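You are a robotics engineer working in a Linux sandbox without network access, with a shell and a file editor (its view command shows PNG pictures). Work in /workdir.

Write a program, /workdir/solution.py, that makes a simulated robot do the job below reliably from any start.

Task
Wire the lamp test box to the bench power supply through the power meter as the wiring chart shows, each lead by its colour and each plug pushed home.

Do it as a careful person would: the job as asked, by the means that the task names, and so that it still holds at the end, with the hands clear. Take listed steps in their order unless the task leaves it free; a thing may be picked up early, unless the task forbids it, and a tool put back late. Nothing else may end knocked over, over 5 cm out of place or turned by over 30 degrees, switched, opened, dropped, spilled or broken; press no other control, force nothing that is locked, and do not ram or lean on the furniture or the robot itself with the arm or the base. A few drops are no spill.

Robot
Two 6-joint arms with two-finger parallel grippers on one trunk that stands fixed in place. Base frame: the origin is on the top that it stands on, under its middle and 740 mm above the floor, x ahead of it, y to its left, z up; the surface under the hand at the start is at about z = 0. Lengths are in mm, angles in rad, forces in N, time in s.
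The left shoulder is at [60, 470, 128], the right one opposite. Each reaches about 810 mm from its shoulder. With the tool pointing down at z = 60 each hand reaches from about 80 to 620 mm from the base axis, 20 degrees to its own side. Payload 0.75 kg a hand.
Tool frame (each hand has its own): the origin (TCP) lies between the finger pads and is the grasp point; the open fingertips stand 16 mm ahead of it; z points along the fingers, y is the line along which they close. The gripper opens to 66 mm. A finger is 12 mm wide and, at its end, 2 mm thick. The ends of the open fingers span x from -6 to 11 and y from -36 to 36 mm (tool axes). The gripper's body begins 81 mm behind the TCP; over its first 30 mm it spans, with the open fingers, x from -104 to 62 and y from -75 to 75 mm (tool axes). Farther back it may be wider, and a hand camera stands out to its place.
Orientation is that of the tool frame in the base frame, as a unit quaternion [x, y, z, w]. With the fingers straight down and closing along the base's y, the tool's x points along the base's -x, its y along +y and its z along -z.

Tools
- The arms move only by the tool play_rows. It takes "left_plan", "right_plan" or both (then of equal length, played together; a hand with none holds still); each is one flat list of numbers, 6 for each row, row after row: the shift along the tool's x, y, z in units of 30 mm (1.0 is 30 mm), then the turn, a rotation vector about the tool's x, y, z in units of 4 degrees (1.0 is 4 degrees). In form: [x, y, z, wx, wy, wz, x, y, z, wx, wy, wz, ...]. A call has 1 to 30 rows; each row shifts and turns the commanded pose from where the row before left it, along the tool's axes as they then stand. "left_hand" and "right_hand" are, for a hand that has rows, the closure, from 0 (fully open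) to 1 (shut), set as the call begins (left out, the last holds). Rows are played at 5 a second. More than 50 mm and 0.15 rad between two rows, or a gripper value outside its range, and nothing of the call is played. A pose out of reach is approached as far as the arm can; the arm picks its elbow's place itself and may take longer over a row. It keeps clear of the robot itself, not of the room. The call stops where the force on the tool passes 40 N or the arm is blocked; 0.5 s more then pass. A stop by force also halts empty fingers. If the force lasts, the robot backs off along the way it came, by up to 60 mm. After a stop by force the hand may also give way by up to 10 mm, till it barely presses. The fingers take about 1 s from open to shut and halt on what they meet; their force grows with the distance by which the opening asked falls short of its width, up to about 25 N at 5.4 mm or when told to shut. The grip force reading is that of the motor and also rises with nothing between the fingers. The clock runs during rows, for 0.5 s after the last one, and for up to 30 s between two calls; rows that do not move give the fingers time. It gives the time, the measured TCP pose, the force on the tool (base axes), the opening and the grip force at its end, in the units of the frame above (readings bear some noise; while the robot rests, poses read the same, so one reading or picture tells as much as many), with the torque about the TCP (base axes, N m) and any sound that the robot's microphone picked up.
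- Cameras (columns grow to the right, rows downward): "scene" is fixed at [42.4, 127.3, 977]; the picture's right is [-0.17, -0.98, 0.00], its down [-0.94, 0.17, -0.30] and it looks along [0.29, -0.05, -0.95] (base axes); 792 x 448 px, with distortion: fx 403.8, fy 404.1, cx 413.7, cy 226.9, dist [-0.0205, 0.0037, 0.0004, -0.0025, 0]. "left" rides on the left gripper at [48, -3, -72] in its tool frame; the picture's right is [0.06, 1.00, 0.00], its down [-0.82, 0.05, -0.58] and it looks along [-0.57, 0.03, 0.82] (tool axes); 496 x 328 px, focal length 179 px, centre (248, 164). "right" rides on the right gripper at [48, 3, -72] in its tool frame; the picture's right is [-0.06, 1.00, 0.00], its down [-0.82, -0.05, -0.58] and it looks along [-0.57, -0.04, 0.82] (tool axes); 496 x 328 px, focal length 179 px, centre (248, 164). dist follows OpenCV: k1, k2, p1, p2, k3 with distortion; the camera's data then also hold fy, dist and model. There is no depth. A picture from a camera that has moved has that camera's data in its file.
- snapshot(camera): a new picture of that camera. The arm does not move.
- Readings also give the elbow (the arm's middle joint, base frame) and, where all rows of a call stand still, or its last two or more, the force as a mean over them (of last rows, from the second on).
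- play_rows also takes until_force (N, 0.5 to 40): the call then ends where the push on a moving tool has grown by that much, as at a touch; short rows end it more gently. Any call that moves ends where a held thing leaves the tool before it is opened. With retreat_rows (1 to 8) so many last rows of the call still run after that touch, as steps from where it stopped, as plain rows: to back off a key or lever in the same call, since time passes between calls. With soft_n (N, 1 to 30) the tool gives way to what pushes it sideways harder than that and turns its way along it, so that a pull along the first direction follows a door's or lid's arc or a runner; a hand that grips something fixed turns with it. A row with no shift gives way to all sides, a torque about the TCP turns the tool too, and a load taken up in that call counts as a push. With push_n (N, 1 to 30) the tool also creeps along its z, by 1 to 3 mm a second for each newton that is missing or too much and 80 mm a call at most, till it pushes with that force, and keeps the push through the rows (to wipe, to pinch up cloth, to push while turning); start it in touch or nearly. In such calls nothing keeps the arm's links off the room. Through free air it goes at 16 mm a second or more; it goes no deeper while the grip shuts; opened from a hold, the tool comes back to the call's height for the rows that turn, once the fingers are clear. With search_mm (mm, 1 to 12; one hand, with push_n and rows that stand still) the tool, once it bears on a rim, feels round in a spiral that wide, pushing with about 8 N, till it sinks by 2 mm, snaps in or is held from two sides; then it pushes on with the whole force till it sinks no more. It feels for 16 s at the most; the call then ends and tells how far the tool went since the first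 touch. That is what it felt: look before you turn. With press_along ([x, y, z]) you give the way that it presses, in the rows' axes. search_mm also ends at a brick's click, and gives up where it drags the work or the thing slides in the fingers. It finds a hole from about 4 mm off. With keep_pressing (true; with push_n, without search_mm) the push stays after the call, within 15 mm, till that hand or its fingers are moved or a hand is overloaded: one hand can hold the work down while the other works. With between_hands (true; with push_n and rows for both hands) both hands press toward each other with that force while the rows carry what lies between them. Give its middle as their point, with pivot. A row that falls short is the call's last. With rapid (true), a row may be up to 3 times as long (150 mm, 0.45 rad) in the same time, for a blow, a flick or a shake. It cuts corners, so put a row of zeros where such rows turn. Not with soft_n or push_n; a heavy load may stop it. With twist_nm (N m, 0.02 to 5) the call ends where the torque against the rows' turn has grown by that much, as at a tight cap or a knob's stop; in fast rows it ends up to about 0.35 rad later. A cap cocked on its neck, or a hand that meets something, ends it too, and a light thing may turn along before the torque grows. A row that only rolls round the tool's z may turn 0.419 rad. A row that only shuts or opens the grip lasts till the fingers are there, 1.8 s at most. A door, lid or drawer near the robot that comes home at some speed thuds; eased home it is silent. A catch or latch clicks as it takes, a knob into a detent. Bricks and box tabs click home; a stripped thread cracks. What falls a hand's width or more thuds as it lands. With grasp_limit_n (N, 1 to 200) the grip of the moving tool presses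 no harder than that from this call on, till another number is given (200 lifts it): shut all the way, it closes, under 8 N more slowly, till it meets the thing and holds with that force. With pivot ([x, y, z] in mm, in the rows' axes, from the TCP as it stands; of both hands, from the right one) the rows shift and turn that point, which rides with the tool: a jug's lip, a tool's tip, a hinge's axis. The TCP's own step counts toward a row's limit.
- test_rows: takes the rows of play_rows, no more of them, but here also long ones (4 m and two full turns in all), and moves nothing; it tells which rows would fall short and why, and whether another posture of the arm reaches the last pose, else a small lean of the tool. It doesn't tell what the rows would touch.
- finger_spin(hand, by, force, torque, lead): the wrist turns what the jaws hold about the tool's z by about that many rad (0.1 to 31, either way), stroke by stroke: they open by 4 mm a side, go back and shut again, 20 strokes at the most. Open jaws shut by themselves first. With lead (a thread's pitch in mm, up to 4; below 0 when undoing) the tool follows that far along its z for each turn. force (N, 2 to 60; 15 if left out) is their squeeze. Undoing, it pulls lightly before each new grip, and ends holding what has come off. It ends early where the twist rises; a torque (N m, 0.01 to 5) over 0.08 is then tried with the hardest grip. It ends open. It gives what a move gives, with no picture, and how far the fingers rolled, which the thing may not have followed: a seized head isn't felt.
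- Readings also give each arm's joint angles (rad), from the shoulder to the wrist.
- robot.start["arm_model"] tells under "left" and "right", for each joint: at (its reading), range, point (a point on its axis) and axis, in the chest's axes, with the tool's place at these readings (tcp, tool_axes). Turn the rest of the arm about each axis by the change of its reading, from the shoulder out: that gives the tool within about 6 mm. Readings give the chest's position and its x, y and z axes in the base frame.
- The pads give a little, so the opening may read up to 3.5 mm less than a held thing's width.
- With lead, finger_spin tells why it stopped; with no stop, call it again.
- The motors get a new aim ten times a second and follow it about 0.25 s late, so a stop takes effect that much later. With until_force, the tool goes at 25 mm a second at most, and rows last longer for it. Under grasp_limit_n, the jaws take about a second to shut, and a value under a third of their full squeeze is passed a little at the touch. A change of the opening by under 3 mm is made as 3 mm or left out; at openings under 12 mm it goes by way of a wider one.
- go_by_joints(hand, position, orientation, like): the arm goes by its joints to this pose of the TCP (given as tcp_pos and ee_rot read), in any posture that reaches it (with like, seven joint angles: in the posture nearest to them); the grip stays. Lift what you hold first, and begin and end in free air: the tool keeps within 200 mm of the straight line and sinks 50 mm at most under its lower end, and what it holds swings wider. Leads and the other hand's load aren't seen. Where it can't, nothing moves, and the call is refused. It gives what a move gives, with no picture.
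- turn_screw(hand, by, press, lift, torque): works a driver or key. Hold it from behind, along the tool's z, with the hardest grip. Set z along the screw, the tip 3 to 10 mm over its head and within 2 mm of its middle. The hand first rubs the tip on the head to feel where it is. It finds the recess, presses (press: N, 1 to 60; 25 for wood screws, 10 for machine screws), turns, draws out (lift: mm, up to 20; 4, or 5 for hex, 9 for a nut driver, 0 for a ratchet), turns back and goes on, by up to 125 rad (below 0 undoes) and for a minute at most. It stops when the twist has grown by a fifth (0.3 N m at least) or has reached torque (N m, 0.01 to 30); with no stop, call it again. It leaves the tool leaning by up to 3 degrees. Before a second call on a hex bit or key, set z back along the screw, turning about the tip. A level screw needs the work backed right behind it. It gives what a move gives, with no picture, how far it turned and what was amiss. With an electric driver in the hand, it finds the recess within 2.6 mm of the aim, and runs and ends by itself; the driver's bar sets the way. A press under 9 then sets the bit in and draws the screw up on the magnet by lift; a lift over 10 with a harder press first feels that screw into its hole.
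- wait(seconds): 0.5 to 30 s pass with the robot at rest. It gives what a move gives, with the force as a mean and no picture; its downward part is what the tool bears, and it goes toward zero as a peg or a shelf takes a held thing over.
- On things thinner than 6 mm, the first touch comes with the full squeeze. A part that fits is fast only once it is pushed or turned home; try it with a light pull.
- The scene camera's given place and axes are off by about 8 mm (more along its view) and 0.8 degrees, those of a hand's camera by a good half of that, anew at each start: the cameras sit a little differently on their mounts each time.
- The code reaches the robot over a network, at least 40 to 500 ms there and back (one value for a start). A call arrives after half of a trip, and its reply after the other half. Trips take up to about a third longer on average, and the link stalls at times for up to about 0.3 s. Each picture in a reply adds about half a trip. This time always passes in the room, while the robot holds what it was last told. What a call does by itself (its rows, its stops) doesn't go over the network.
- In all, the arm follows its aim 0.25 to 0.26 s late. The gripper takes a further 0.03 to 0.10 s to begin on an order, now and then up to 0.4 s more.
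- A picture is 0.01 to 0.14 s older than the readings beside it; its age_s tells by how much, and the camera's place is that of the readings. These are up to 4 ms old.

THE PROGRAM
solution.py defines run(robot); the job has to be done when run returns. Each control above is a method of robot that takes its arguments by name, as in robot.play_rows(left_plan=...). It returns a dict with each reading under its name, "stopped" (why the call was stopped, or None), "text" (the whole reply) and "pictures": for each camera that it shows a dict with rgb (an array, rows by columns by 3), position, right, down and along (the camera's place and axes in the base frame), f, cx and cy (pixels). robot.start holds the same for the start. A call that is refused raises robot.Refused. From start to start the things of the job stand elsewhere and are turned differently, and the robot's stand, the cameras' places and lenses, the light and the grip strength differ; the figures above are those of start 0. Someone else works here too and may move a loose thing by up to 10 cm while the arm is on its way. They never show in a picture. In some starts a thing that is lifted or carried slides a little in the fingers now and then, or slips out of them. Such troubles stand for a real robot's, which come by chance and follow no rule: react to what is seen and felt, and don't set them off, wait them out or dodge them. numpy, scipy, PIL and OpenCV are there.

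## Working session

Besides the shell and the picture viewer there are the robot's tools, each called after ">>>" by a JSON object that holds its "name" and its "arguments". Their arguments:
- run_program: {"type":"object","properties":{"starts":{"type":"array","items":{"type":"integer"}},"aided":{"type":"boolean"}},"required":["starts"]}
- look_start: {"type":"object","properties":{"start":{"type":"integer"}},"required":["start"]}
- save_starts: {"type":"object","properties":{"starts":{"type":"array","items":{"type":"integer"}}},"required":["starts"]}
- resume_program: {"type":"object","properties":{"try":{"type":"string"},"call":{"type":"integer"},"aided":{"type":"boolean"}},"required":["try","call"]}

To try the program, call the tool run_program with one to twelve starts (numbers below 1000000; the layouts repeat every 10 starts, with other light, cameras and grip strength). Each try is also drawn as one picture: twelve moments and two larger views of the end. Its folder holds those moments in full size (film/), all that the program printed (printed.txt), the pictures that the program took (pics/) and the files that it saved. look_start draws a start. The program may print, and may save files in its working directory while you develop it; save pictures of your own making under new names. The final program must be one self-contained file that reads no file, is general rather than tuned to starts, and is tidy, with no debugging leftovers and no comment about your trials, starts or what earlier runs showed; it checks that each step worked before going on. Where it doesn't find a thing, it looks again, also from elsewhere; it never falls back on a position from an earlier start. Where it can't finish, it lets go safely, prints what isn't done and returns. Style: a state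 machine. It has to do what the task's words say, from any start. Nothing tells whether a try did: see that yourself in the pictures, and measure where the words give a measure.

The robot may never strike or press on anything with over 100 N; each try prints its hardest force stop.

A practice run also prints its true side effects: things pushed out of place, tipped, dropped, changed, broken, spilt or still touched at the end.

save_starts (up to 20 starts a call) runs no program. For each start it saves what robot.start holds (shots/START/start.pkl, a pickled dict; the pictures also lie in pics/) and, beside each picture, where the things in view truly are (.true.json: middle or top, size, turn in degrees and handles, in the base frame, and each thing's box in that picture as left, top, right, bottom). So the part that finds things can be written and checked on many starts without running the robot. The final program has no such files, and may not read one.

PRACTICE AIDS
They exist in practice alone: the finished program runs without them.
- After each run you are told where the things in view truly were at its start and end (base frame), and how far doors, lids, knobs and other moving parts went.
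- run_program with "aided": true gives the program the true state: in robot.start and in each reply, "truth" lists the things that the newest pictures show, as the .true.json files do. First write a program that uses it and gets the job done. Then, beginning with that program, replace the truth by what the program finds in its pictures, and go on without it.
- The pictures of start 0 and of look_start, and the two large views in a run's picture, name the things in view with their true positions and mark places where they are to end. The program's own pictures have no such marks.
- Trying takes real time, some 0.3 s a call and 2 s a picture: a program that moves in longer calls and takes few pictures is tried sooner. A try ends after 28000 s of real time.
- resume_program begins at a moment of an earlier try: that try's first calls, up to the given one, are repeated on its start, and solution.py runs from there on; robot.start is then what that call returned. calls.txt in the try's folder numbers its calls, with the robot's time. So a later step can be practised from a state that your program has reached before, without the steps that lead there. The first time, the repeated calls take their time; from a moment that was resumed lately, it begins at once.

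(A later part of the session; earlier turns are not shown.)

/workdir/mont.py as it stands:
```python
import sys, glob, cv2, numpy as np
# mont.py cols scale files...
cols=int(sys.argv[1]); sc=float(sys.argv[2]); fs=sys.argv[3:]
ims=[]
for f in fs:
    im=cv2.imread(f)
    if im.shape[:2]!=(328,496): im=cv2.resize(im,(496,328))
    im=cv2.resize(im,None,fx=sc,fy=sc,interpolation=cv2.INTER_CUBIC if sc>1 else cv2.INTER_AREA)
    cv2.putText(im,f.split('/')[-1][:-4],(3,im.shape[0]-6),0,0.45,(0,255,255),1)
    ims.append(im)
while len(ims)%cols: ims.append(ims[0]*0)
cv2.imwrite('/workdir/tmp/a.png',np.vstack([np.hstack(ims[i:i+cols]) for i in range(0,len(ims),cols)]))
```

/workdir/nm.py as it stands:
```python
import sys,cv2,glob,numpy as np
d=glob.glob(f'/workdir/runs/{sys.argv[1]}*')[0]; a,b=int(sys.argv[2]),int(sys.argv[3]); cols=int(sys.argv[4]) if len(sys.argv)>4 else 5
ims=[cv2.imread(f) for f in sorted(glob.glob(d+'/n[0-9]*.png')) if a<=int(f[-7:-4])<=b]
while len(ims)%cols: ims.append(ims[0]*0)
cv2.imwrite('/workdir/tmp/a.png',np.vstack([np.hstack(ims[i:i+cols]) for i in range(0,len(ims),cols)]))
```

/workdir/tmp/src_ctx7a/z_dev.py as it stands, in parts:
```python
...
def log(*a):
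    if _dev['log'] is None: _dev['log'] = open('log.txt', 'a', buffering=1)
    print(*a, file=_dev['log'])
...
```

>>> {"name": "run_program", "arguments": {"starts": [50,51,62,53,54,55,56,57,58,59]}}

```text
start 50: the program ran to its end; ended at 692 s after 460 calls; force stops 0; side effects: none; picture: runs/036_start50/film.png
truly, at the start (base frame, mm): red test lead middle [312.0, 253.0, 3.0]; red banana plug middle [315.0, 150.0, 6.0], turned 12.0 degrees; red banana plug middle [354.0, 159.0, 6.0], turned -165.0 degrees; black test lead middle [213.0, 285.0, 3.0]; black banana plug middle [201.0, 183.0, 6.0], turned -9.0 degrees; black banana plug middle [240.0, 186.0, 6.0], turned 2.0 degrees; yellow test lead middle [326.0, -42.0, 3.0]; yellow banana plug middle [297.0, 57.0, 6.0], turned 2.0 degrees; yellow banana plug middle [337.0, 60.0, 6.0], turned 4.0 degrees; blue test lead middle [194.0, -83.0, 3.0]; blue banana plug middle [189.0, 20.0, 6.0], turned 177.0 degrees; blue banana plug middle [229.0, 14.0, 6.0], turned 179.0 degrees; bench power supply middle [479.0, 270.0, 66.0], turned -90.0 degrees; lamp test box middle [446.0, -70.0, 48.0], turned -93.0 degrees; power meter middle [485.0, 100.0, 51.0], turned -90.0 degrees
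truly, at the end (base frame, mm): red test lead middle [305.0, 227.0, 19.0]; red banana plug middle [399.0, 163.0, 36.0], turned 89.0 degrees; red banana plug middle [401.0, 290.0, 36.0], turned 21.0 degrees; black test lead middle [305.0, 189.0, 20.0]; black banana plug middle [400.0, 125.0, 36.0], turned 90.0 degrees; black banana plug middle [401.0, 250.0, 36.0], turned 90.0 degrees; yellow test lead middle [286.0, 27.0, 21.0]; yellow banana plug middle [400.0, 73.0, 36.0], turned -92.0 degrees; yellow banana plug middle [359.0, -50.0, 36.0], turned -91.0 degrees; blue test lead middle [286.0, -15.0, 21.0]; blue banana plug middle [400.0, 35.0, 36.0], turned 91.0 degrees; blue banana plug middle [359.0, -90.0, 36.0], turned -94.0 degrees; blue workshop t-shirt middle [328.0, -492.0, 44.0], its own corners (two of the hem, then the upper outer ends) [[422.0, -484.0, 4.0], [318.0, -512.0, 2.0], [409.0, -364.0, 12.0], [397.0, -552.0, 1.0]], the middle of its top edge [218.0, -460.0, 4.0], 12% lying open; bench power supply middle [480.0, 270.0, 66.0], turned -90.0 degrees; power meter middle [485.0, 100.0, 51.0], turned -89.0 degrees; lamp test box middle [444.0, -71.0, 48.0], turned -91.0 degrees
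all eight plugs are home

start 51: the program ran to its end; ended at 858 s after 418 calls; force stops 0; side effects: none; picture: runs/036_start51/film.png
truly, at the start (base frame, mm): red test lead middle [323.0, 354.0, 3.0]; red banana plug middle [310.0, 251.0, 6.0], turned 3.0 degrees; red banana plug middle [350.0, 254.0, 6.0], turned -175.0 degrees; black test lead middle [244.0, 319.0, 3.0]; black banana plug middle [228.0, 217.0, 6.0], turned -10.0 degrees; black banana plug middle [268.0, 218.0, 6.0], turned 0.0 degrees; yellow test lead middle [334.0, -58.0, 3.0]; yellow banana plug middle [322.0, 44.0, 6.0], turned -8.0 degrees; yellow banana plug middle [362.0, 41.0, 6.0], turned -6.0 degrees; blue test lead middle [289.0, 62.0, 3.0]; blue banana plug middle [308.0, 163.0, 6.0], turned 165.0 degrees; blue banana plug middle [345.0, 149.0, 6.0], turned -84.0 degrees; blue workshop t-shirt middle [328.0, -443.0, 44.0], its own corners (two of the hem, then the upper outer ends) [[422.0, -434.0, 4.0], [318.0, -462.0, 2.0], [409.0, -314.0, 12.0], [397.0, -502.0, 1.0]], the middle of its top edge [218.0, -410.0, 4.0], 12% lying open; bench power supply middle [479.0, 320.0, 66.0], turned -90.0 degrees; power meter middle [485.0, 150.0, 51.0], turned -90.0 degrees
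truly, at the end (base frame, mm): red test lead middle [305.0, 276.0, 19.0]; red banana plug middle [401.0, 214.0, 36.0], turned 87.0 degrees; red banana plug middle [401.0, 340.0, 36.0], turned -89.0 degrees; black test lead middle [305.0, 238.0, 21.0]; black banana plug middle [401.0, 176.0, 36.0], turned 89.0 degrees; black banana plug middle [401.0, 300.0, 36.0], turned 89.0 degrees; yellow test lead middle [299.0, 70.0, 21.0]; yellow banana plug middle [401.0, 124.0, 36.0], turned -91.0 degrees; yellow banana plug middle [390.0, 4.0, 36.0], turned -91.0 degrees; blue test lead middle [299.0, 28.0, 21.0]; blue banana plug middle [401.0, 86.0, 36.0], turned 90.0 degrees; blue banana plug middle [390.0, -36.0, 36.0], turned -93.0 degrees; blue workshop t-shirt middle [328.0, -443.0, 44.0], its own corners (two of the hem, then the upper outer ends) [[422.0, -434.0, 4.0], [318.0, -462.0, 2.0], [409.0, -314.0, 12.0], [397.0, -502.0, 1.0]], the middle of its top edge [218.0, -410.0, 4.0], 12% lying open; bench power supply middle [480.0, 320.0, 66.0], turned -90.0 degrees; power meter middle [486.0, 150.0, 51.0], turned -90.0 degrees
all eight plugs are home

start 62: the program ran to its end; ended at 751 s after 463 calls; force stops 0; side effects: none; picture: runs/036_start62/film.png
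truly, at the start (base frame, mm): red test lead middle [387.0, 300.0, 3.0]; red banana plug middle [320.0, 221.0, 6.0], turned -30.0 degrees; red banana plug middle [355.0, 202.0, 6.0], turned 152.0 degrees; black test lead middle [235.0, 168.0, 3.0]; black banana plug middle [204.0, 70.0, 6.0], turned -19.0 degrees; black banana plug middle [244.0, 66.0, 6.0], turned -9.0 degrees; yellow test lead middle [344.0, -111.0, 3.0]; yellow banana plug middle [319.0, -10.0, 6.0], turned -1.0 degrees; yellow banana plug middle [359.0, -8.0, 6.0], turned 2.0 degrees; blue test lead middle [244.0, -212.0, 3.0]; blue banana plug middle [223.0, -111.0, 6.0], turned -174.0 degrees; blue banana plug middle [263.0, -111.0, 6.0], turned -172.0 degrees; bench power supply middle [479.0, 220.0, 66.0], turned -90.0 degrees; lamp test box middle [476.0, -125.0, 48.0], turned -93.0 degrees; power meter middle [485.0, 50.0, 51.0], turned -90.0 degrees
truly, at the end (base frame, mm): red test lead middle [305.0, 176.0, 19.0]; red banana plug middle [401.0, 114.0, 36.0], turned -89.0 degrees; red banana plug middle [400.0, 239.0, 36.0], turned -89.0 degrees; black test lead middle [305.0, 138.0, 21.0]; black banana plug middle [401.0, 76.0, 36.0], turned 88.0 degrees; black banana plug middle [401.0, 199.0, 36.0], turned 90.0 degrees; yellow test lead middle [305.0, -40.0, 20.0]; yellow banana plug middle [401.0, 24.0, 36.0], turned 93.0 degrees; yellow banana plug middle [399.0, -106.0, 36.0], turned -90.0 degrees; blue test lead middle [316.0, -81.0, 22.0]; blue banana plug middle [398.0, -147.0, 36.0], turned -90.0 degrees; blue banana plug middle [401.0, -14.0, 36.0], turned 94.0 degrees; blue workshop t-shirt middle [328.0, -543.0, 44.0], its own corners (two of the hem, then the upper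 outer ends) [[422.0, -534.0, 4.0], [318.0, -562.0, 2.0], [409.0, -414.0, 12.0], [397.0, -602.0, 1.0]], the middle of its top edge [218.0, -510.0, 4.0], 12% lying open; bench power supply middle [480.0, 219.0, 66.0], turned -90.0 degrees; lamp test box middle [484.0, -126.0, 48.0], turned -90.0 degrees; power meter middle [486.0, 50.0, 51.0], turned -90.0 degrees
back_off: the socket of the lamp is not where it was seen
all eight plugs are home

start 53: the program ran to its end; ended at 827 s after 419 calls; force stops 0; side effects: none; picture: runs/036_start53/film.png
truly, at the start (base frame, mm): red test lead middle [332.0, 402.0, 3.0]; red banana plug middle [299.0, 304.0, 6.0], turned -8.0 degrees; red banana plug middle [339.0, 299.0, 6.0], turned 174.0 degrees; black test lead middle [263.0, 289.0, 3.0]; black banana plug middle [235.0, 189.0, 6.0], turned -14.0 degrees; black banana plug middle [275.0, 186.0, 6.0], turned -7.0 degrees; yellow test lead middle [278.0, -22.0, 3.0]; yellow banana plug middle [299.0, 79.0, 6.0], turned -24.0 degrees; yellow banana plug middle [336.0, 63.0, 6.0], turned -24.0 degrees; blue test lead middle [334.0, 104.0, 7.0]; blue banana plug middle [310.0, 204.0, 6.0], turned -1.0 degrees; blue banana plug middle [350.0, 204.0, 6.0], turned 0.0 degrees; bench power supply middle [479.0, 320.0, 66.0], turned -90.0 degrees; blue workshop t-shirt middle [328.0, -443.0, 44.0], its own corners (two of the hem, then the upper outer ends) [[422.0, -434.0, 4.0], [318.0, -462.0, 2.0], [409.0, -314.0, 12.0], [397.0, -502.0, 1.0]], the middle of its top edge [218.0, -410.0, 4.0], 12% lying open; power meter middle [485.0, 150.0, 51.0], turned -90.0 degrees
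truly, at the end (base frame, mm): red test lead middle [305.0, 277.0, 20.0]; red banana plug middle [401.0, 214.0, 36.0], turned 88.0 degrees; red banana plug middle [401.0, 340.0, 36.0], turned -89.0 degrees; black test lead middle [305.0, 239.0, 20.0]; black banana plug middle [401.0, 176.0, 36.0], turned 89.0 degrees; black banana plug middle [401.0, 300.0, 36.0], turned 90.0 degrees; yellow test lead middle [304.0, 65.0, 20.0]; yellow banana plug middle [401.0, 124.0, 36.0], turned 91.0 degrees; yellow banana plug middle [400.0, 5.0, 36.0], turned -91.0 degrees; blue test lead middle [305.0, 22.0, 20.0]; blue banana plug middle [401.0, 86.0, 36.0], turned 92.0 degrees; blue banana plug middle [400.0, -35.0, 36.0], turned -93.0 degrees; blue workshop t-shirt middle [328.0, -443.0, 44.0], its own corners (two of the hem, then the upper outer ends) [[422.0, -434.0, 4.0], [318.0, -462.0, 2.0], [409.0, -314.0, 12.0], [397.0, -502.0, 1.0]], the middle of its top edge [218.0, -410.0, 4.0], 12% lying open; bench power supply middle [480.0, 320.0, 66.0], turned -90.0 degrees; power meter middle [486.0, 150.0, 51.0], turned -90.0 degrees
all eight plugs are home

start 54: the program ran to its end; ended at 683 s after 411 calls; force stops 1, the hardest at 40 N; side effects: none; picture: runs/036_start54/film.png
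truly, at the start (base frame, mm): red test lead middle [248.0, 286.0, 3.0]; red banana plug middle [279.0, 188.0, 6.0], turned 28.0 degrees; red banana plug middle [314.0, 207.0, 6.0], turned -150.0 degrees; black test lead middle [202.0, 178.0, 3.0]; black banana plug middle [228.0, 78.0, 6.0], turned 13.0 degrees; black banana plug middle [264.0, 96.0, 6.0], turned 23.0 degrees; yellow test lead middle [370.0, -118.0, 3.0]; yellow banana plug middle [302.0, -40.0, 6.0], turned 29.0 degrees; yellow banana plug middle [336.0, -20.0, 6.0], turned 30.0 degrees; blue test lead middle [247.0, -149.0, 3.0]; blue banana plug middle [189.0, -64.0, 6.0], turned -152.0 degrees; blue banana plug middle [226.0, -48.0, 6.0], turned -149.0 degrees; bench power supply middle [468.0, 227.0, 66.0], turned -91.0 degrees; lamp test box middle [485.0, -115.0, 48.0], turned -90.0 degrees; power meter middle [485.0, 50.0, 51.0], turned -90.0 degrees
truly, at the end (base frame, mm): red test lead middle [306.0, 184.0, 20.0]; red banana plug middle [401.0, 114.0, 36.0], turned 90.0 degrees; red banana plug middle [399.0, 252.0, 36.0], turned 88.0 degrees; black test lead middle [306.0, 145.0, 20.0]; black banana plug middle [401.0, 76.0, 36.0], turned 89.0 degrees; black banana plug middle [398.0, 213.0, 36.0], turned 89.0 degrees; yellow test lead middle [372.0, -69.0, 14.0]; yellow banana plug middle [401.0, 24.0, 36.0], turned -90.0 degrees; yellow banana plug middle [400.0, -93.0, 36.0], turned -91.0 degrees; blue test lead middle [305.0, -73.0, 19.0]; blue banana plug middle [401.0, -14.0, 36.0], turned 94.0 degrees; blue banana plug middle [400.0, -133.0, 36.0], turned -91.0 degrees; blue workshop t-shirt middle [328.0, -543.0, 44.0], its own corners (two of the hem, then the upper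 outer ends) [[422.0, -534.0, 4.0], [318.0, -562.0, 2.0], [409.0, -414.0, 12.0], [397.0, -602.0, 1.0]], the middle of its top edge [218.0, -510.0, 4.0], 12% lying open; bench power supply middle [479.0, 230.0, 66.0], turned -92.0 degrees; lamp test box middle [485.0, -114.0, 48.0], turned -91.0 degrees; power meter middle [486.0, 50.0, 51.0], turned -90.0 degrees
push_home: the blue plug does not go home
check_work: the lamp was not found
check_work: the lamp was not found
all eight plugs are home

start 55: the program ran to its end; ended at 795 s after 467 calls; force stops 0; side effects: none; picture: runs/036_start55/film.png
truly, at the start (base frame, mm): red test lead middle [346.0, 239.0, 3.0]; red banana plug middle [331.0, 137.0, 6.0], turned 2.0 degrees; red banana plug middle [371.0, 139.0, 6.0], turned -175.0 degrees; black test lead middle [293.0, 313.0, 3.0]; black banana plug middle [220.0, 240.0, 6.0], turned -47.0 degrees; black banana plug middle [253.0, 218.0, 6.0], turned -37.0 degrees; yellow test lead middle [317.0, -96.0, 3.0]; yellow banana plug middle [323.0, 8.0, 6.0], turned -18.0 degrees; yellow banana plug middle [362.0, -2.0, 6.0], turned -16.0 degrees; blue test lead middle [178.0, -20.0, 3.0]; blue banana plug middle [158.0, 81.0, 6.0], turned -175.0 degrees; blue banana plug middle [198.0, 81.0, 6.0], turned -172.0 degrees; bench power supply middle [442.0, 273.0, 66.0], turned -90.0 degrees; lamp test box middle [485.0, -65.0, 48.0], turned -90.0 degrees; power meter middle [485.0, 100.0, 51.0], turned -90.0 degrees; light switch rocker middle [734.0, 450.0, 453.0], turned to 7.0 degrees (shut -7.0, open 7.0)
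truly, at the end (base frame, mm): red test lead middle [305.0, 234.0, 20.0]; red banana plug middle [401.0, 164.0, 36.0], turned 90.0 degrees; red banana plug middle [398.0, 303.0, 36.0], turned -92.0 degrees; black test lead middle [304.0, 196.0, 20.0]; black banana plug middle [401.0, 126.0, 36.0], turned 90.0 degrees; black banana plug middle [395.0, 264.0, 36.0], turned 88.0 degrees; yellow test lead middle [304.0, 17.0, 20.0]; yellow banana plug middle [401.0, 74.0, 36.0], turned 94.0 degrees; yellow banana plug middle [400.0, -45.0, 36.0], turned -91.0 degrees; blue test lead middle [324.0, -14.0, 22.0]; blue banana plug middle [401.0, 36.0, 36.0], turned -90.0 degrees; blue workshop t-shirt middle [328.0, -493.0, 44.0], its own corners (two of the hem, then the upper outer ends) [[422.0, -484.0, 4.0], [318.0, -512.0, 2.0], [409.0, -364.0, 12.0], [397.0, -552.0, 1.0]], the middle of its top edge [218.0, -460.0, 4.0], 12% lying open; bench power supply middle [476.0, 280.0, 66.0], turned -93.0 degrees; power meter middle [486.0, 100.0, 51.0], turned -90.0 degrees; lamp test box middle [485.0, -65.0, 48.0], turned -90.0 degrees
truly, parts that move: light switch rocker turns from -7 (shut) to 7 (open) degrees: 7 at the start, 7 to 7 on the way, 7 at the end
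survey: the right hand finds no clear way
survey: the right hand finds no clear way
all eight plugs are home

start 56: the program ran to its end; ended at 673 s after 425 calls; force stops 0; side effects: none; picture: runs/036_start56/film.png
truly, at the start (base frame, mm): red test lead middle [267.0, 379.0, 3.0]; red banana plug middle [309.0, 285.0, 6.0], turned 35.0 degrees; red banana plug middle [342.0, 309.0, 6.0], turned -143.0 degrees; black test lead middle [215.0, 301.0, 3.0]; black banana plug middle [182.0, 203.0, 6.0], turned -21.0 degrees; black banana plug middle [221.0, 198.0, 6.0], turned -10.0 degrees; yellow test lead middle [320.0, 85.0, 3.0]; yellow banana plug middle [316.0, 188.0, 6.0], turned -20.0 degrees; yellow banana plug middle [355.0, 182.0, 6.0], turned -10.0 degrees; blue test lead middle [288.0, -3.0, 4.0]; blue banana plug middle [273.0, 101.0, 6.0], turned 178.0 degrees; blue banana plug middle [315.0, 94.0, 6.0], turned 167.0 degrees; blue workshop t-shirt middle [328.0, -443.0, 44.0], its own corners (two of the hem, then the upper outer ends) [[422.0, -434.0, 4.0], [318.0, -462.0, 2.0], [409.0, -314.0, 12.0], [397.0, -502.0, 1.0]], the middle of its top edge [218.0, -410.0, 4.0], 12% lying open; bench power supply middle [479.0, 320.0, 66.0], turned -90.0 degrees; power meter middle [485.0, 150.0, 51.0], turned -90.0 degrees
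truly, at the end (base frame, mm): red test lead middle [305.0, 277.0, 19.0]; red banana plug middle [401.0, 214.0, 36.0], turned 89.0 degrees; red banana plug middle [401.0, 340.0, 36.0], turned -88.0 degrees; black test lead middle [305.0, 239.0, 20.0]; black banana plug middle [401.0, 176.0, 36.0], turned 88.0 degrees; black banana plug middle [401.0, 300.0, 36.0], turned 89.0 degrees; yellow test lead middle [304.0, 67.0, 19.0]; yellow banana plug middle [401.0, 124.0, 36.0], turned -93.0 degrees; yellow banana plug middle [400.0, 5.0, 36.0], turned -91.0 degrees; blue test lead middle [323.0, 35.0, 20.0]; blue banana plug middle [401.0, 86.0, 36.0], turned 95.0 degrees; blue banana plug middle [400.0, -35.0, 36.0], turned -93.0 degrees; blue workshop t-shirt middle [328.0, -443.0, 44.0], its own corners (two of the hem, then the upper outer ends) [[422.0, -434.0, 4.0], [318.0, -462.0, 2.0], [409.0, -314.0, 12.0], [397.0, -502.0, 1.0]], the middle of its top edge [218.0, -410.0, 4.0], 12% lying open; bench power supply middle [480.0, 320.0, 66.0], turned -90.0 degrees; power meter middle [486.0, 150.0, 51.0], turned -90.0 degrees
all eight plugs are home

start 57: the program ran to its end; ended at 619 s after 350 calls; force stops 0; side effects: none; picture: runs/036_start57/film.png
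truly, at the start (base frame, mm): red test lead middle [347.0, 377.0, 3.0]; red banana plug middle [312.0, 280.0, 6.0], turned -9.0 degrees; red banana plug middle [352.0, 274.0, 6.0], turned 173.0 degrees; black test lead middle [261.0, 243.0, 3.0]; black banana plug middle [194.0, 165.0, 6.0], turned -39.0 degrees; black banana plug middle [228.0, 145.0, 6.0], turned -32.0 degrees; yellow test lead middle [319.0, 26.0, 3.0]; yellow banana plug middle [331.0, 129.0, 6.0], turned -21.0 degrees; yellow banana plug middle [369.0, 116.0, 6.0], turned -19.0 degrees; blue test lead middle [205.0, -100.0, 3.0]; blue banana plug middle [195.0, 3.0, 6.0], turned 179.0 degrees; blue banana plug middle [235.0, -1.0, 6.0], turned -178.0 degrees; lamp test box middle [485.0, -65.0, 48.0], turned -90.0 degrees; power meter middle [485.0, 100.0, 51.0], turned -90.0 degrees; bench power supply middle [479.0, 270.0, 66.0], turned -90.0 degrees
truly, at the end (base frame, mm): red test lead middle [305.0, 225.0, 21.0]; red banana plug middle [401.0, 164.0, 36.0], turned -89.0 degrees; red banana plug middle [401.0, 290.0, 36.0], turned -89.0 degrees; black test lead middle [304.0, 189.0, 23.0]; black banana plug middle [401.0, 126.0, 36.0], turned 89.0 degrees; black banana plug middle [401.0, 250.0, 36.0], turned 87.0 degrees; yellow test lead middle [304.0, 16.0, 20.0]; yellow banana plug middle [401.0, 74.0, 36.0], turned -110.0 degrees; yellow banana plug middle [400.0, -45.0, 36.0], turned -90.0 degrees; blue test lead middle [324.0, -14.0, 23.0]; blue banana plug middle [401.0, 36.0, 36.0], turned -92.0 degrees; blue banana plug middle [400.0, -85.0, 36.0], turned -91.0 degrees; blue workshop t-shirt middle [328.0, -493.0, 44.0], its own corners (two of the hem, then the upper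 outer ends) [[422.0, -484.0, 4.0], [318.0, -512.0, 2.0], [409.0, -364.0, 12.0], [397.0, -552.0, 1.0]], the middle of its top edge [218.0, -460.0, 4.0], 12% lying open; bench power supply middle [480.0, 270.0, 66.0], turned -90.0 degrees; power meter middle [486.0, 100.0, 51.0], turned -90.0 degrees; lamp test box middle [485.0, -65.0, 48.0], turned -90.0 degrees
all eight plugs are home

start 58: the program ran to its end; ended at 706 s after 422 calls; force stops 1, the hardest at 41 N; side effects: none; picture: runs/036_start58/film.png
truly, at the start (base frame, mm): red test lead middle [283.0, 332.0, 3.0]; red banana plug middle [290.0, 227.0, 6.0], turned 20.0 degrees; red banana plug middle [328.0, 242.0, 6.0], turned -158.0 degrees; black test lead middle [237.0, 429.0, 3.0]; black banana plug middle [210.0, 330.0, 6.0], turned -17.0 degrees; black banana plug middle [250.0, 327.0, 6.0], turned -5.0 degrees; yellow test lead middle [269.0, -81.0, 3.0]; yellow banana plug middle [306.0, 15.0, 6.0], turned -36.0 degrees; yellow banana plug middle [340.0, -6.0, 6.0], turned -33.0 degrees; blue test lead middle [168.0, -48.0, 3.0]; blue banana plug middle [175.0, 55.0, 6.0], turned 171.0 degrees; blue banana plug middle [214.0, 45.0, 6.0], turned 173.0 degrees; blue workshop t-shirt middle [328.0, -443.0, 44.0], its own corners (two of the hem, then the upper outer ends) [[422.0, -434.0, 4.0], [318.0, -462.0, 2.0], [409.0, -314.0, 12.0], [397.0, -502.0, 1.0]], the middle of its top edge [218.0, -410.0, 4.0], 12% lying open; bench power supply middle [479.0, 320.0, 66.0], turned -90.0 degrees; power meter middle [485.0, 150.0, 51.0], turned -90.0 degrees
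truly, at the end (base frame, mm): red test lead middle [306.0, 283.0, 19.0]; red banana plug middle [401.0, 215.0, 36.0], turned 88.0 degrees; red banana plug middle [401.0, 340.0, 36.0], turned -89.0 degrees; black test lead middle [305.0, 241.0, 20.0]; black banana plug middle [401.0, 177.0, 36.0], turned 92.0 degrees; black banana plug middle [400.0, 300.0, 36.0], turned 90.0 degrees; yellow test lead middle [305.0, 64.0, 20.0]; yellow banana plug middle [401.0, 125.0, 36.0], turned 98.0 degrees; yellow banana plug middle [400.0, -2.0, 36.0], turned -92.0 degrees; blue test lead middle [325.0, 35.0, 23.0]; blue banana plug middle [401.0, 87.0, 36.0], turned -91.0 degrees; blue banana plug middle [399.0, -42.0, 36.0], turned -92.0 degrees; blue workshop t-shirt middle [328.0, -443.0, 44.0], its own corners (two of the hem, then the upper outer ends) [[422.0, -434.0, 4.0], [318.0, -462.0, 2.0], [409.0, -314.0, 12.0], [397.0, -502.0, 1.0]], the middle of its top edge [218.0, -410.0, 4.0], 12% lying open; bench power supply middle [480.0, 320.0, 66.0], turned -90.0 degrees; power meter middle [486.0, 151.0, 51.0], turned -90.0 degrees
push_home: the black plug does not go home
the black plug has come out of the supply
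push_home: the black plug does not go home
push_home: the black plug does not go home
all eight plugs are home

start 59: the program ran to its end; ended at 1018 s after 506 calls; force stops 0; side effects: none; picture: runs/036_start59/film.png
truly, at the start (base frame, mm): red test lead middle [351.0, 172.0, 3.0]; red banana plug middle [302.0, 81.0, 6.0], turned -18.0 degrees; red banana plug middle [341.0, 70.0, 6.0], turned 165.0 degrees; black test lead middle [328.0, 293.0, 3.0]; black banana plug middle [307.0, 192.0, 6.0], turned -11.0 degrees; black banana plug middle [346.0, 191.0, 6.0], turned -4.0 degrees; yellow test lead middle [336.0, -115.0, 3.0]; yellow banana plug middle [315.0, -14.0, 6.0], turned 0.0 degrees; yellow banana plug middle [355.0, -14.0, 6.0], turned 0.0 degrees; blue test lead middle [245.0, -97.0, 3.0]; blue banana plug middle [196.0, -6.0, 6.0], turned -157.0 degrees; blue banana plug middle [234.0, 6.0, 6.0], turned -155.0 degrees; lamp test box middle [443.0, -154.0, 48.0], turned -117.0 degrees; power meter middle [485.0, 50.0, 51.0], turned -90.0 degrees; bench power supply middle [466.0, 231.0, 66.0], turned -84.0 degrees
truly, at the end (base frame, mm): red test lead middle [371.0, 214.0, 22.0]; red banana plug middle [401.0, 114.0, 36.0], turned -91.0 degrees; red banana plug middle [401.0, 260.0, 36.0], turned -92.0 degrees; black test lead middle [307.0, 150.0, 19.0]; black banana plug middle [401.0, 76.0, 36.0], turned 88.0 degrees; black banana plug middle [401.0, 220.0, 36.0], turned 89.0 degrees; yellow test lead middle [371.0, -29.0, 28.0]; yellow banana plug middle [401.0, 24.0, 36.0], turned -91.0 degrees; blue test lead middle [297.0, -60.0, 19.0]; blue banana plug middle [401.0, -14.0, 36.0], turned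 93.0 degrees; blue workshop t-shirt middle [328.0, -543.0, 44.0], its own corners (two of the hem, then the upper outer ends) [[422.0, -534.0, 4.0], [318.0, -562.0, 2.0], [409.0, -414.0, 12.0], [397.0, -602.0, 1.0]], the middle of its top edge [218.0, -510.0, 4.0], 12% lying open; bench power supply middle [480.0, 240.0, 66.0], turned -90.0 degrees; lamp test box middle [463.0, -164.0, 48.0], turned -117.0 degrees; power meter middle [486.0, 50.0, 51.0], turned -90.0 degrees
all eight plugs are home
```

```bash
cd /workdir; python sm.py -t 036; python sm.py 036_start59 036_start58 | cut -c1-220
```

```text
##### 036_start50
@301 v088 yellow L meter2 [289 49] lean 0 MISS[2.8 -0.1 -1.3]-1.3>-1.7 E-11 P15
@393 v113 blue R meter3 [171 71] lean 0 MISS[4.6 -0.6 -2]-1.2>-1.0 MISS[3.8 -0.1 -0.7]-0.5>-0.7 E-11 P15
##### 036_start51
##### 036_start53
##### 036_start54
@256 v081 blue R lamp1 [224 -51] lean 0 wiggles -5 E-8 T:v091 push_home blue does not go home retake 3 {321:8 : force on tool passed its limit at 4} P21
@332 v093 blue R meter3 [181 -47] lean 0 E-12 P17 T:v108 check_work lamp not found T:v114 check_work lamp not found
##### 036_start55
 T: survey right hand finds no clear way T: survey right hand finds no clear way
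##### 036_start56
##### 036_start57
##### 036_start58
@275 v081 black L supply1 [235 337] lean -12 backs out E-9 {309:7 : force on tool passed its limit at 4} T:v090 push_home black does not go home
@320 v093 black L supply1 [355 294] lean 12 backs out E-12 T:v102 push_home black does not go home retake 4 T:v103 push_home black does not go home retake 2 P21
##### 036_start59
@159 v048 blue R lamp1 [219 -43] lean 0 {189:5 : arm was blocked ; commanded pose is} MISS[26.7 -4 1.2]0.9>0.2 E-12 P15
@451 v129 red L meter0 [214 206] lean 0 MISS[2.2 -0.1 -0.6]-0.9>-1.1 E-11 P15
##### 036_start62
@224 v067 blue R lamp1 [264 -112] lean 0 backs out MISS[12.4 -3.7 5.2]8.5>4.1 T:v077 back_off socket of lamp not where it s lay [186 -72 6] 90
@348 v098 blue R lamp1 [214 -69] lean 0 backs out MISS[3.3 0.3 0.7]-1.2>-1.3 E-11 P17
@411 v113 blue R meter3 [209 -69] lean 0 MISS[1.4 -0.5 -0.9]-1.7>-1.7 E-11 P17
##### 036_start59
@43 v020 blue R shift [196 -10] lean 0 lay [176 -52 6] 105
@62 v024 blue R shift [235 -10] lean 0 lay [219 -40 6] 105
@81 v028 yellow R lamp0 [354 -18] lean -20 E-11 P15
@125 v038 yellow R meter2 [312 -25] lean -4 E-14 P15
@159 v048 blue R lamp1 [219 -43] lean 0 {189:5 : arm was blocked ; commanded pose is} MISS[26.7 -4 1.2]0.9>0.2 E-12 P15
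@216 v063 blue R meter3 [169 23] lean 0 E-11 P15
@252 v074 red L shift [303 84] lean 0 lay [176 183 6] -105
@285 v084 red L shift [333 67] lean 0 lay [219 172 6] -105
@306 v089 red L shift [184 181] lean 0 lay [128 183 6] -105
@325 v093 red L shift [172 125] lean 0 lay [171 172 6] -105
@344 v097 black L supply1 [282 219] lean -8 E-12 P15
@381 v109 black L meter1 [318 122] lean 0 E-13 P15
@415 v119 red L supply0 [161 160] lean 0 E-11 P15
@451 v129 red L meter0 [214 206] lean 0 MISS[2.2 -0.1 -0.6]-0.9>-1.1 E-11 P15
##### 036_start58
@44 v021 yellow R lamp0 [328 -8] lean 0 E-10 P15
@88 v031 yellow L meter2 [356 62] lean 0 backs out E-12 P15
@128 v041 blue R lamp1 [204 44] lean 0 E-11 P15
@174 v051 blue L meter3 [168 62] lean -16 E-12 P15
@209 v061 red L supply0 [319 246] lean 4 E-10 P15
@242 v071 red L meter0 [278 247] lean -4 E-11 P15
@275 v081 black L supply1 [235 337] lean -12 backs out E-9 {309:7 : force on tool passed its limit at 4} T:v090 push_home black does not go home
@320 v093 black L supply1 [355 294] lean 12 backs out E-12 T:v102 push_home black does not go home retake 4 T:v103 push_home black does not go home retake 2 P21
@382 v105 black L meter1 [198 231] lean 0 E-11 P21
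```

View /workdir/runs/036_start59/film.png

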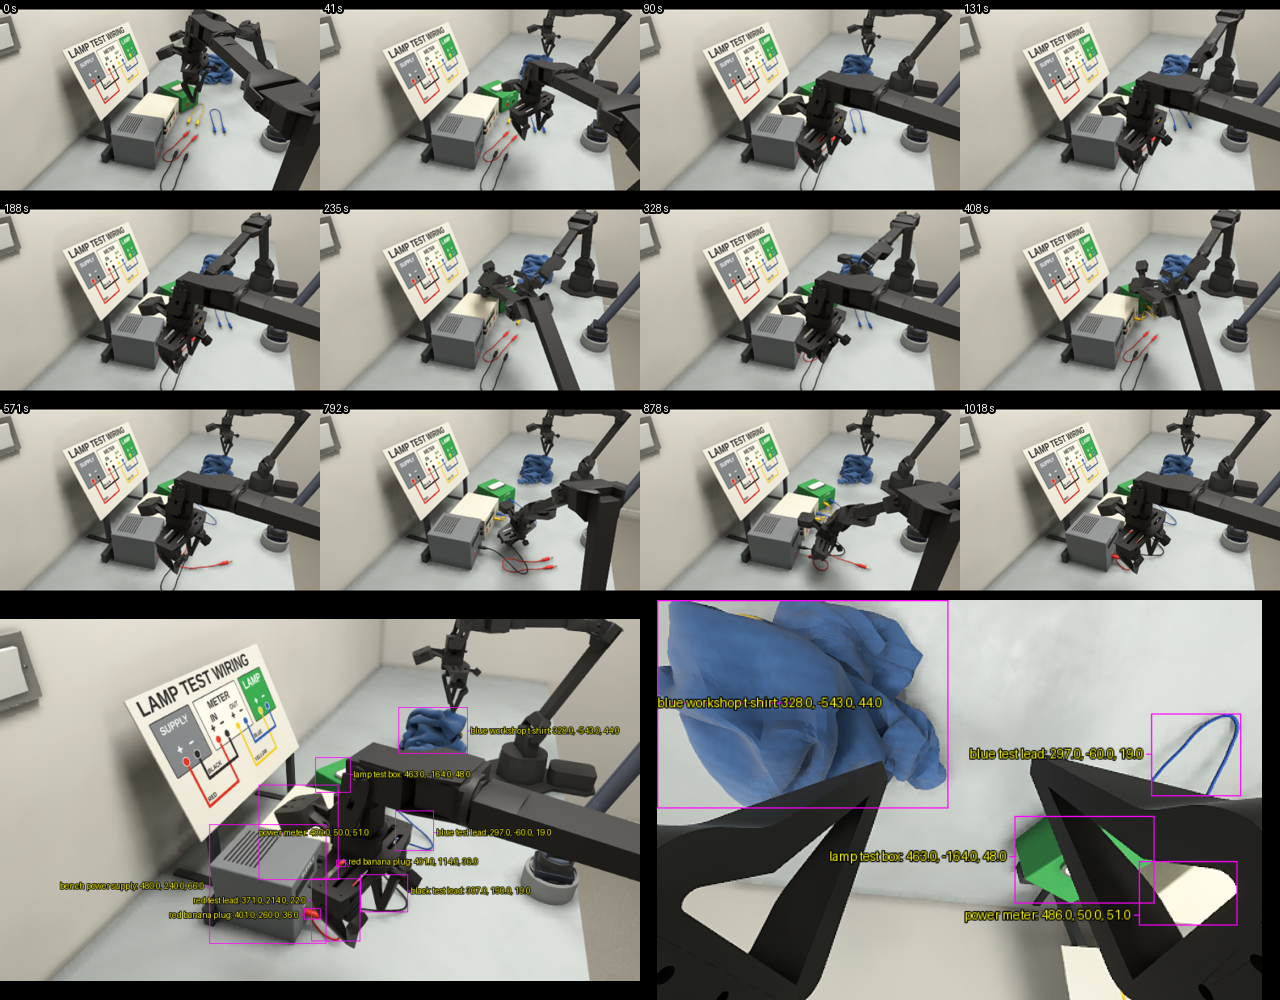

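```bash
cd /workdir && ls runs/036_start59/v*.png | tail -3; grep -n "standing out\|fit_box" runs/036_start59/log.txt | tail -4; grep -n "== check_work" -A400 runs/036_start54/log.txt | grep "fit_box\|\* \|standing\|TROUBLE" | tr -s ' ' | tr '\n' ';' | cut -c1-1100; python mont.py 3 0.85 $(ls runs/036_start59/v*.png | tail -1) runs/036_start54/v103.png runs/036_start54/v104.png runs/036_start62/v076.png runs/036_start62/v077.png runs/036_start58/v090.png
```

```text
runs/036_start59/v144.png
runs/036_start59/v145.png
runs/036_start59/v146.png
1218:fit_box lamp 2 2 [ 1.1  1.7 -0.3] 1.7
1224:fit_box meter 4 3 [-0.5 -1.2  0.3] 8.1
1228:fit_box supply 2 2 [-5.6  2.1  1. ] 1.8
1229:standing out [-0.1  0.1 -0.1  0.   7.9 -1.  -2.1  2.1] 8
883- * 365 v103 right;884-fit_box lamp 2 1 [-10.2 0.6 6.1] 5.9;887- * 367 v104 right;888-fit_box lamp 2 1 [-14. -0.2 10.6] 8.6;891- * 369 v105 right;892-fit_box lamp 1 1 [-7.7 -1.6 -8.4] 0.4;893-fit_box lamp 1 1 [-9.5 -2.4 -0.5] 1.3;896- * 371 v106 right;897-fit_box lamp 2 1 [-8.2 3.5 -3.2] 14.1;898-fit_box lamp 2 1 [-21.1 6.8 18.6] 13.8;901- * 373 v107 right;904- * 375 v108 right;905-fit_box lamp 2 1 [-6.1 2.4 4. ] 3.9;906-fit_box lamp 2 1 [-11.1 1.6 6. ] 3.8;907-TROUBLE check_work the lamp was not found;913- * 377 v109 right;914-fit_box lamp 2 1 [-9.6 1.3 6.8] 6.1;915-fit_box lamp 2 1 [-14.4 0.4 8.9] 6.0;918- * 379 v110 right;919-fit_box lamp 2 1 [-13.9 0.6 8.5] 7.7;922- * 381 v111 right;923-fit_box lamp 1 1 [-6.9 -0.5 -7.1] 0.4;926- * 383 v112 right;927-fit_box lamp 2 1 [-14.3 7.5 8.4] 8.3;928-fit_box lamp 2 1 [-15.2 7.3 6.2] 6.8;931- * 385 v113 right;934- * 387 v114 right;935-fit_box lamp 2 1 [-6.1 2.5 4.8] 4.6;936-fit_box lamp 2 1 [-10.9 2.1 6.5] 4.3;937-TROUBLE check_work the lamp was not found;943- * 389 v115 right;944-fit_box lamp 2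 1 [-8.9 1.6 5.6] 5.4;947- * 391 v116 right;
```

View /workdir/tmp/a.png

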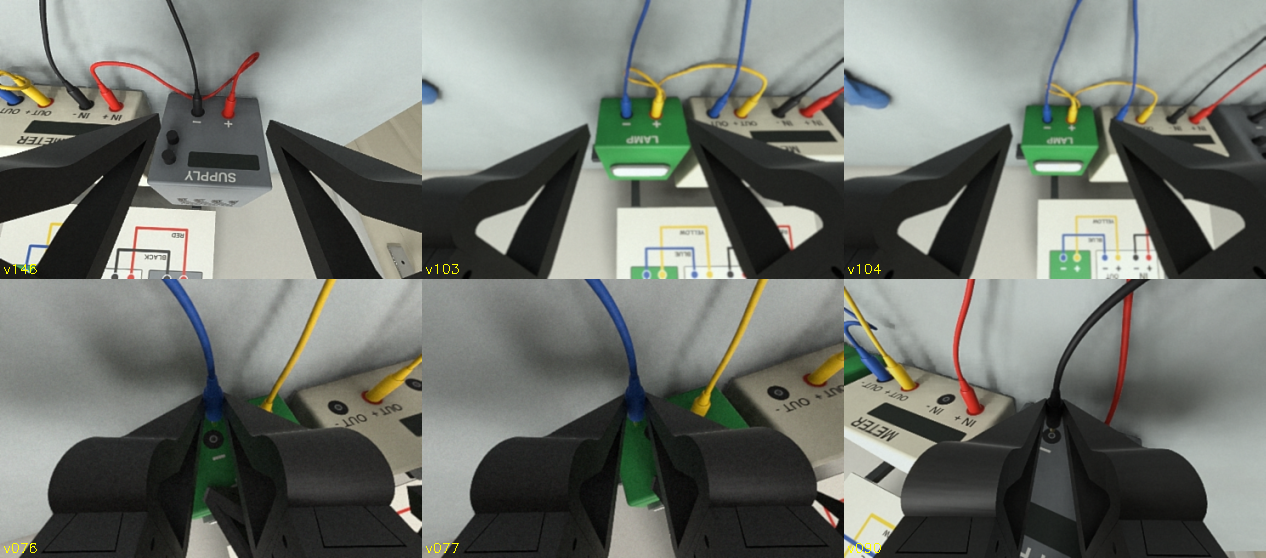

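```bash
cd /workdir && show(){ awk -v a=$2 -v b=$3 '/^== /{c=$4} c>=a && c<=b' runs/$1/log.txt | grep -v "moved\|true plug\|\* " | tr -s ' ' | sed 's/\[ /[/g' | cut -c1-${4:-150}; }; show 036_start58 298 311; echo; show 036_start58 345 381 | grep -v "^collar\|^grip"
```

```text
== enter call 305 t 503.3 real 719
 . 306 l [360.3 309.3 57. ] lead [0 13 -13 -18 -2 16] F [-6.2 0.9 -0.2] w 10.5
 . 307 l [365.6 310. 58.3] lead [-17 10 -18 -9 -28 8] F [-16.55 2.07 2.32] w 10.5
entered -4.0>-9.1 0.5
== push_home call 307 t 507.2 real 724
 . 308 l [386.5 311. 64.9] lead [-23 3 -5 -9 -15 -2] F [-7.3 -2. 1.6] w 10.5
pushed 15 [31.1 2.4] 
 . 309 l [386.1 310.6 62.4] lead [-29 17 -26 -28 -66 28] F [-2.5 0.7 4.5] w 10.5 stopped in row 7 (left hand): the force on the tool passed its limit 
pushed 15 [12.1 -3.1] 
 . 310 l [390.3 311.1 62.4] lead [-43 14 -38 -6 -5 -7] F [-26.7 -0.5 5.1] w 10.5
pushed 17 [17.4 -0.8] 
TROUBLE push_home the black plug does not go home
== recover call 310 t 518.6 real 745
 . 311 l [389.8 311. 61.7] lead [-1 2 -7 -6 10 5] F [-2.6 -0.6 1.9] w 10.5
== release call 311 t 520.2 real 747
 . 312 l [390. 311. 61.5] lead [0 0 -2 -3 5 2] F [-2.4 1.2 4.8] w 10.5
 . 313 l [390.4 309.4 62.4] lead [-6 2 -2 0 11 0] F [0.17 0.18 0.97] w 19.7
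 . 314 l [380.1 322.4 99.3] lead [-10 1 -15 5 19 -1] F [1.8 -1. -3.1] w 19.6

== enter call 350 t 569.6 real 803
 . 351 l [363.7 298.5 48.8] lead [-6 2 -13 12 -3 -19] F [-5.4 1.6 0.6] w 10.5
 . 352 l [370.8 298.9 50.5] lead [-21 1 -21 1 -3 -18] F [-11.73 3.09 1.96] w 10.5
entered -4.7>-11.9 1.8
== push_home call 352 t 573.5 real 808
 . 353 l [382.1 300.1 49.1] lead [-36 -15 -21 -3 -8 -24] F [-9.9 -3.6 -1.7] w 10.9
pushed 17 [23.3 0.8] 
 . 354 l [386.3 299.9 48.1] lead [-48 -11 -27 -13 -21 -25] F [-15.6 -1.8 -4.1] w 10.7
pushed 17 [18. -0.3] 
 . 355 l [386.7 297.7 47.6] lead [-59 -16 -29 2 -17 -21] F [-18.9 -2.8 -1. ] w 10.7
pushed 19 [18.5 -3.4] 
TROUBLE push_home the black plug does not go home
== recover call 355 t 587.8 real 835
 . 356 l [386. 297.7 47.2] lead [-3 2 -10 7 0 -10] F [-2.2 0.1 2.3] w 10.7
== release call 356 t 589.2 real 836
 . 357 l [386.5 297.5 47.4] lead [-1 2 -8 8 2 -9] F [-3.4 1.1 2.6] w 10.7
 . 358 l [385.6 297. 46.9] lead [-1 2 -8 -3 2 -4] F [-3.48 1.43 0.96] w 19.6
 . 359 l [367.2 294.7 82.6] lead [0 -14 -10 6 -4 -10] F [-0.5 0.6 -4.9] w 19.6
== next_lead call 359 t 594.1 real 840
== retake call 359 t 594.1 real 840
 . 360 l [325.7 318.6 128.6] lead [-10 -9 3 6 3 -18] F [3.32 -4.06 0.68] w 66.0
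fit_box supply 2 2 [-10.8 -2.8 -0. ] 0.6
NOTE retake 4.8
 . 362 l [359. 294.5 83.9] lead [-3 -1 -16 9 6 -11] F [-3.82 3.81 0.22] w 22.8
 . 363 l [369.4 296.1 66.2] lead [-6 6 -2 4 6 -10] F [0.4 -1.1 3.2] w 22.8
 . 364 l [378.1 297. 46.6] lead [-7 6 0 10 5 -10] F [1.4 -0.9 3.2] w 22.8
 . 365 l [377.4 297.8 45.7] lead [-4 6 -2 3 6 -10] F [0.12 -1.7 2.81] w 10.7
== push_home call 365 t 603.0 real 846
 . 366 l [385. 299.3 45. ] lead [-50 -8 -14 -14 -15 -26] F [-13.9 -3.9 5.8] w 10.7
pushed 19 [19.8 2.2] 
 . 367 l [386.2 298.8 44.9] lead [-55 -12 -15 -11 -13 -18] F [-16.2 -5.2 5. ] w 10.7
pushed 21 [21. 1.3] 
TROUBLE push_home the black plug does not go home
== recover call 367 t 612.5 real 862
== release call 367 t 612.5 real 862
 . 368 l [385.9 299. 45. ] lead [-2 5 -2 3 5 1] F [-3.3 1. 4.5] w 10.5
 . 369 l [386. 299.3 44.4] lead [-2 3 -2 5 5 -6] F [-1.14 0.62 2.68] w 19.6
 . 370 l [369.7 297.9 77.7] lead [9 -13 -16 2 9 -6] F [-0.5 0.5 -4.5] w 19.6
== next_lead call 370 t 617.6 real 866
== retake call 370 t 617.6 real 866
 . 371 l [314.8 316.1 129. ] lead [2 -10 0 6 8 -14] F [4.39 -3.07 0.56] w 66.0
fit_box supply 2 2 [-0. 1.7 -0.2] 1.1
NOTE retake 2.1
 . 373 l [360.6 296.8 86.7] lead [0 7 -16 -6 1 9] F [-3.92 2.84 -0.77] w 23.1
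 . 374 l [372.7 297. 63.9] lead [0 5 -1 2 3 -1] F [1. 0.7 1.8] w 23.1
 . 375 l [379.6 298.2 46.4] lead [-2 7 -2 5 5 1] F [0.9 -1.1 2.6] w 23.1
 . 376 l [379.8 299.3 45.5] lead [-1 5 -4 12 6 -10] F [-0.15 -0.52 4.81] w 10.5
== push_home call 376 t 626.6 real 873
 . 377 l [386.3 299.6 46. ] lead [-49 -7 -19 -14 -6 -4] F [-13.8 -3.9 1.7] w 10.7 heard: snap
pushed 21 [21.5 0. ] snap
== release call 377 t 631.3 real 881
 . 378 l [385.9 299.3 45.7] lead [-3 3 -3 7 4 -5] F [0.3 -2.3 4.6] w 10.5
 . 379 l [386.2 299.5 45.8] lead [-3 3 -3 10 4 -14] F [0.99 -0.97 2.51] w 19.7
 . 380 l [368.1 297.1 80.6] lead [5 -8 -19 3 4 -5] F [-0.7 -0.2 -5.1] w 19.7
== next_lead call 380 t 636.2 real 885
bother {'black': (-2.0,)}
== find_plugs call 380 t 636.2 real 885
 . 381 l [214.3 235.1 150.1] lead [-3 -7 -19 7 8 -3] F [0.14 0.46 -3.96] w 66.0
found black [(array([198., 231.]), -106, 0.85, {})]
```

```bash
cd /workdir && cat > sh.sh <<'EOF'
#!/bin/bash
# sh.sh RUN from to [width]
awk -v a=$2 -v b=$3 '/^== /{c=$4} c>=a && c<=b' /workdir/runs/$1/log.txt | grep -v "moved\|true plug\|\* " | tr -s ' ' | sed 's/\[ /[/g; s/ lead \[[^]]*\]//; s/ real [0-9]*//' | cut -c1-${4:-130}
EOF
chmod +x sh.sh; ./sh.sh 036_start58 275 304 | grep -v "^ \. "; python nm.py 036_start58 83 90 8
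```

```text
== choose_move call 275 t 464.3
move black left ('supply', 1) [235. 337. 6.] tilt 24 lean -12 cost 2.3
== check_box call 275 t 464.3
fit_box supply 2 2 [-1.7 1.5 0.4] 1.0
== pick call 277 t 466.9
plug [233.4 338.6 6. ] -71.3 0.93 clutter 0.0
fingers 12.5 12.5
plug [232.7 341.5 6. ] -71.5 0.84 clutter 0.0
fingers 12.5 12.5
== take_hold call 282 t 475.8
touch err [0.8 2. 0.3]
in hand [5.2 -3.5 -14.4] w 10.7
== lift call 287 t 482.1
held back 6 0.4
held back 12 1.2
held back 18 0.6
held back 24 0.8
held back 30 1.3
NOTE backs out
grip (array([16.2, 0.7, -24.4]), 11.2, 0.6) [7.2]
== carry call 294 t 490.3
lean -20
wide 0.97 [0. 0. 2.]
grip (array([16.9, 0.5, -24.3]), 12.6, -0.5) [6.6]
collar [4.1 -0.7 -2.9] q 13.6
 tip error [33.2 1.7 -2.7]
== line_up call 297 t 496.2
grip (array([16.8, 0.5, -24.2]), 12.7, -0.5) [9.2]
collar [0.2 -0.1 -0.6] q 13.3
 tip error [21.7 0.2 -0.3]
collar [-0.2 0.3 -0.4] q 13.3
 tip error [11.7 1. -1.3]
collar [-0.6 -0.2 0.6] q 13.6
 tip error [6.1 -0.3 -1.7]
collar [0.2 0.1 -0.5] q 12.3
 tip error [2.6 -0.6 -0.9]
```

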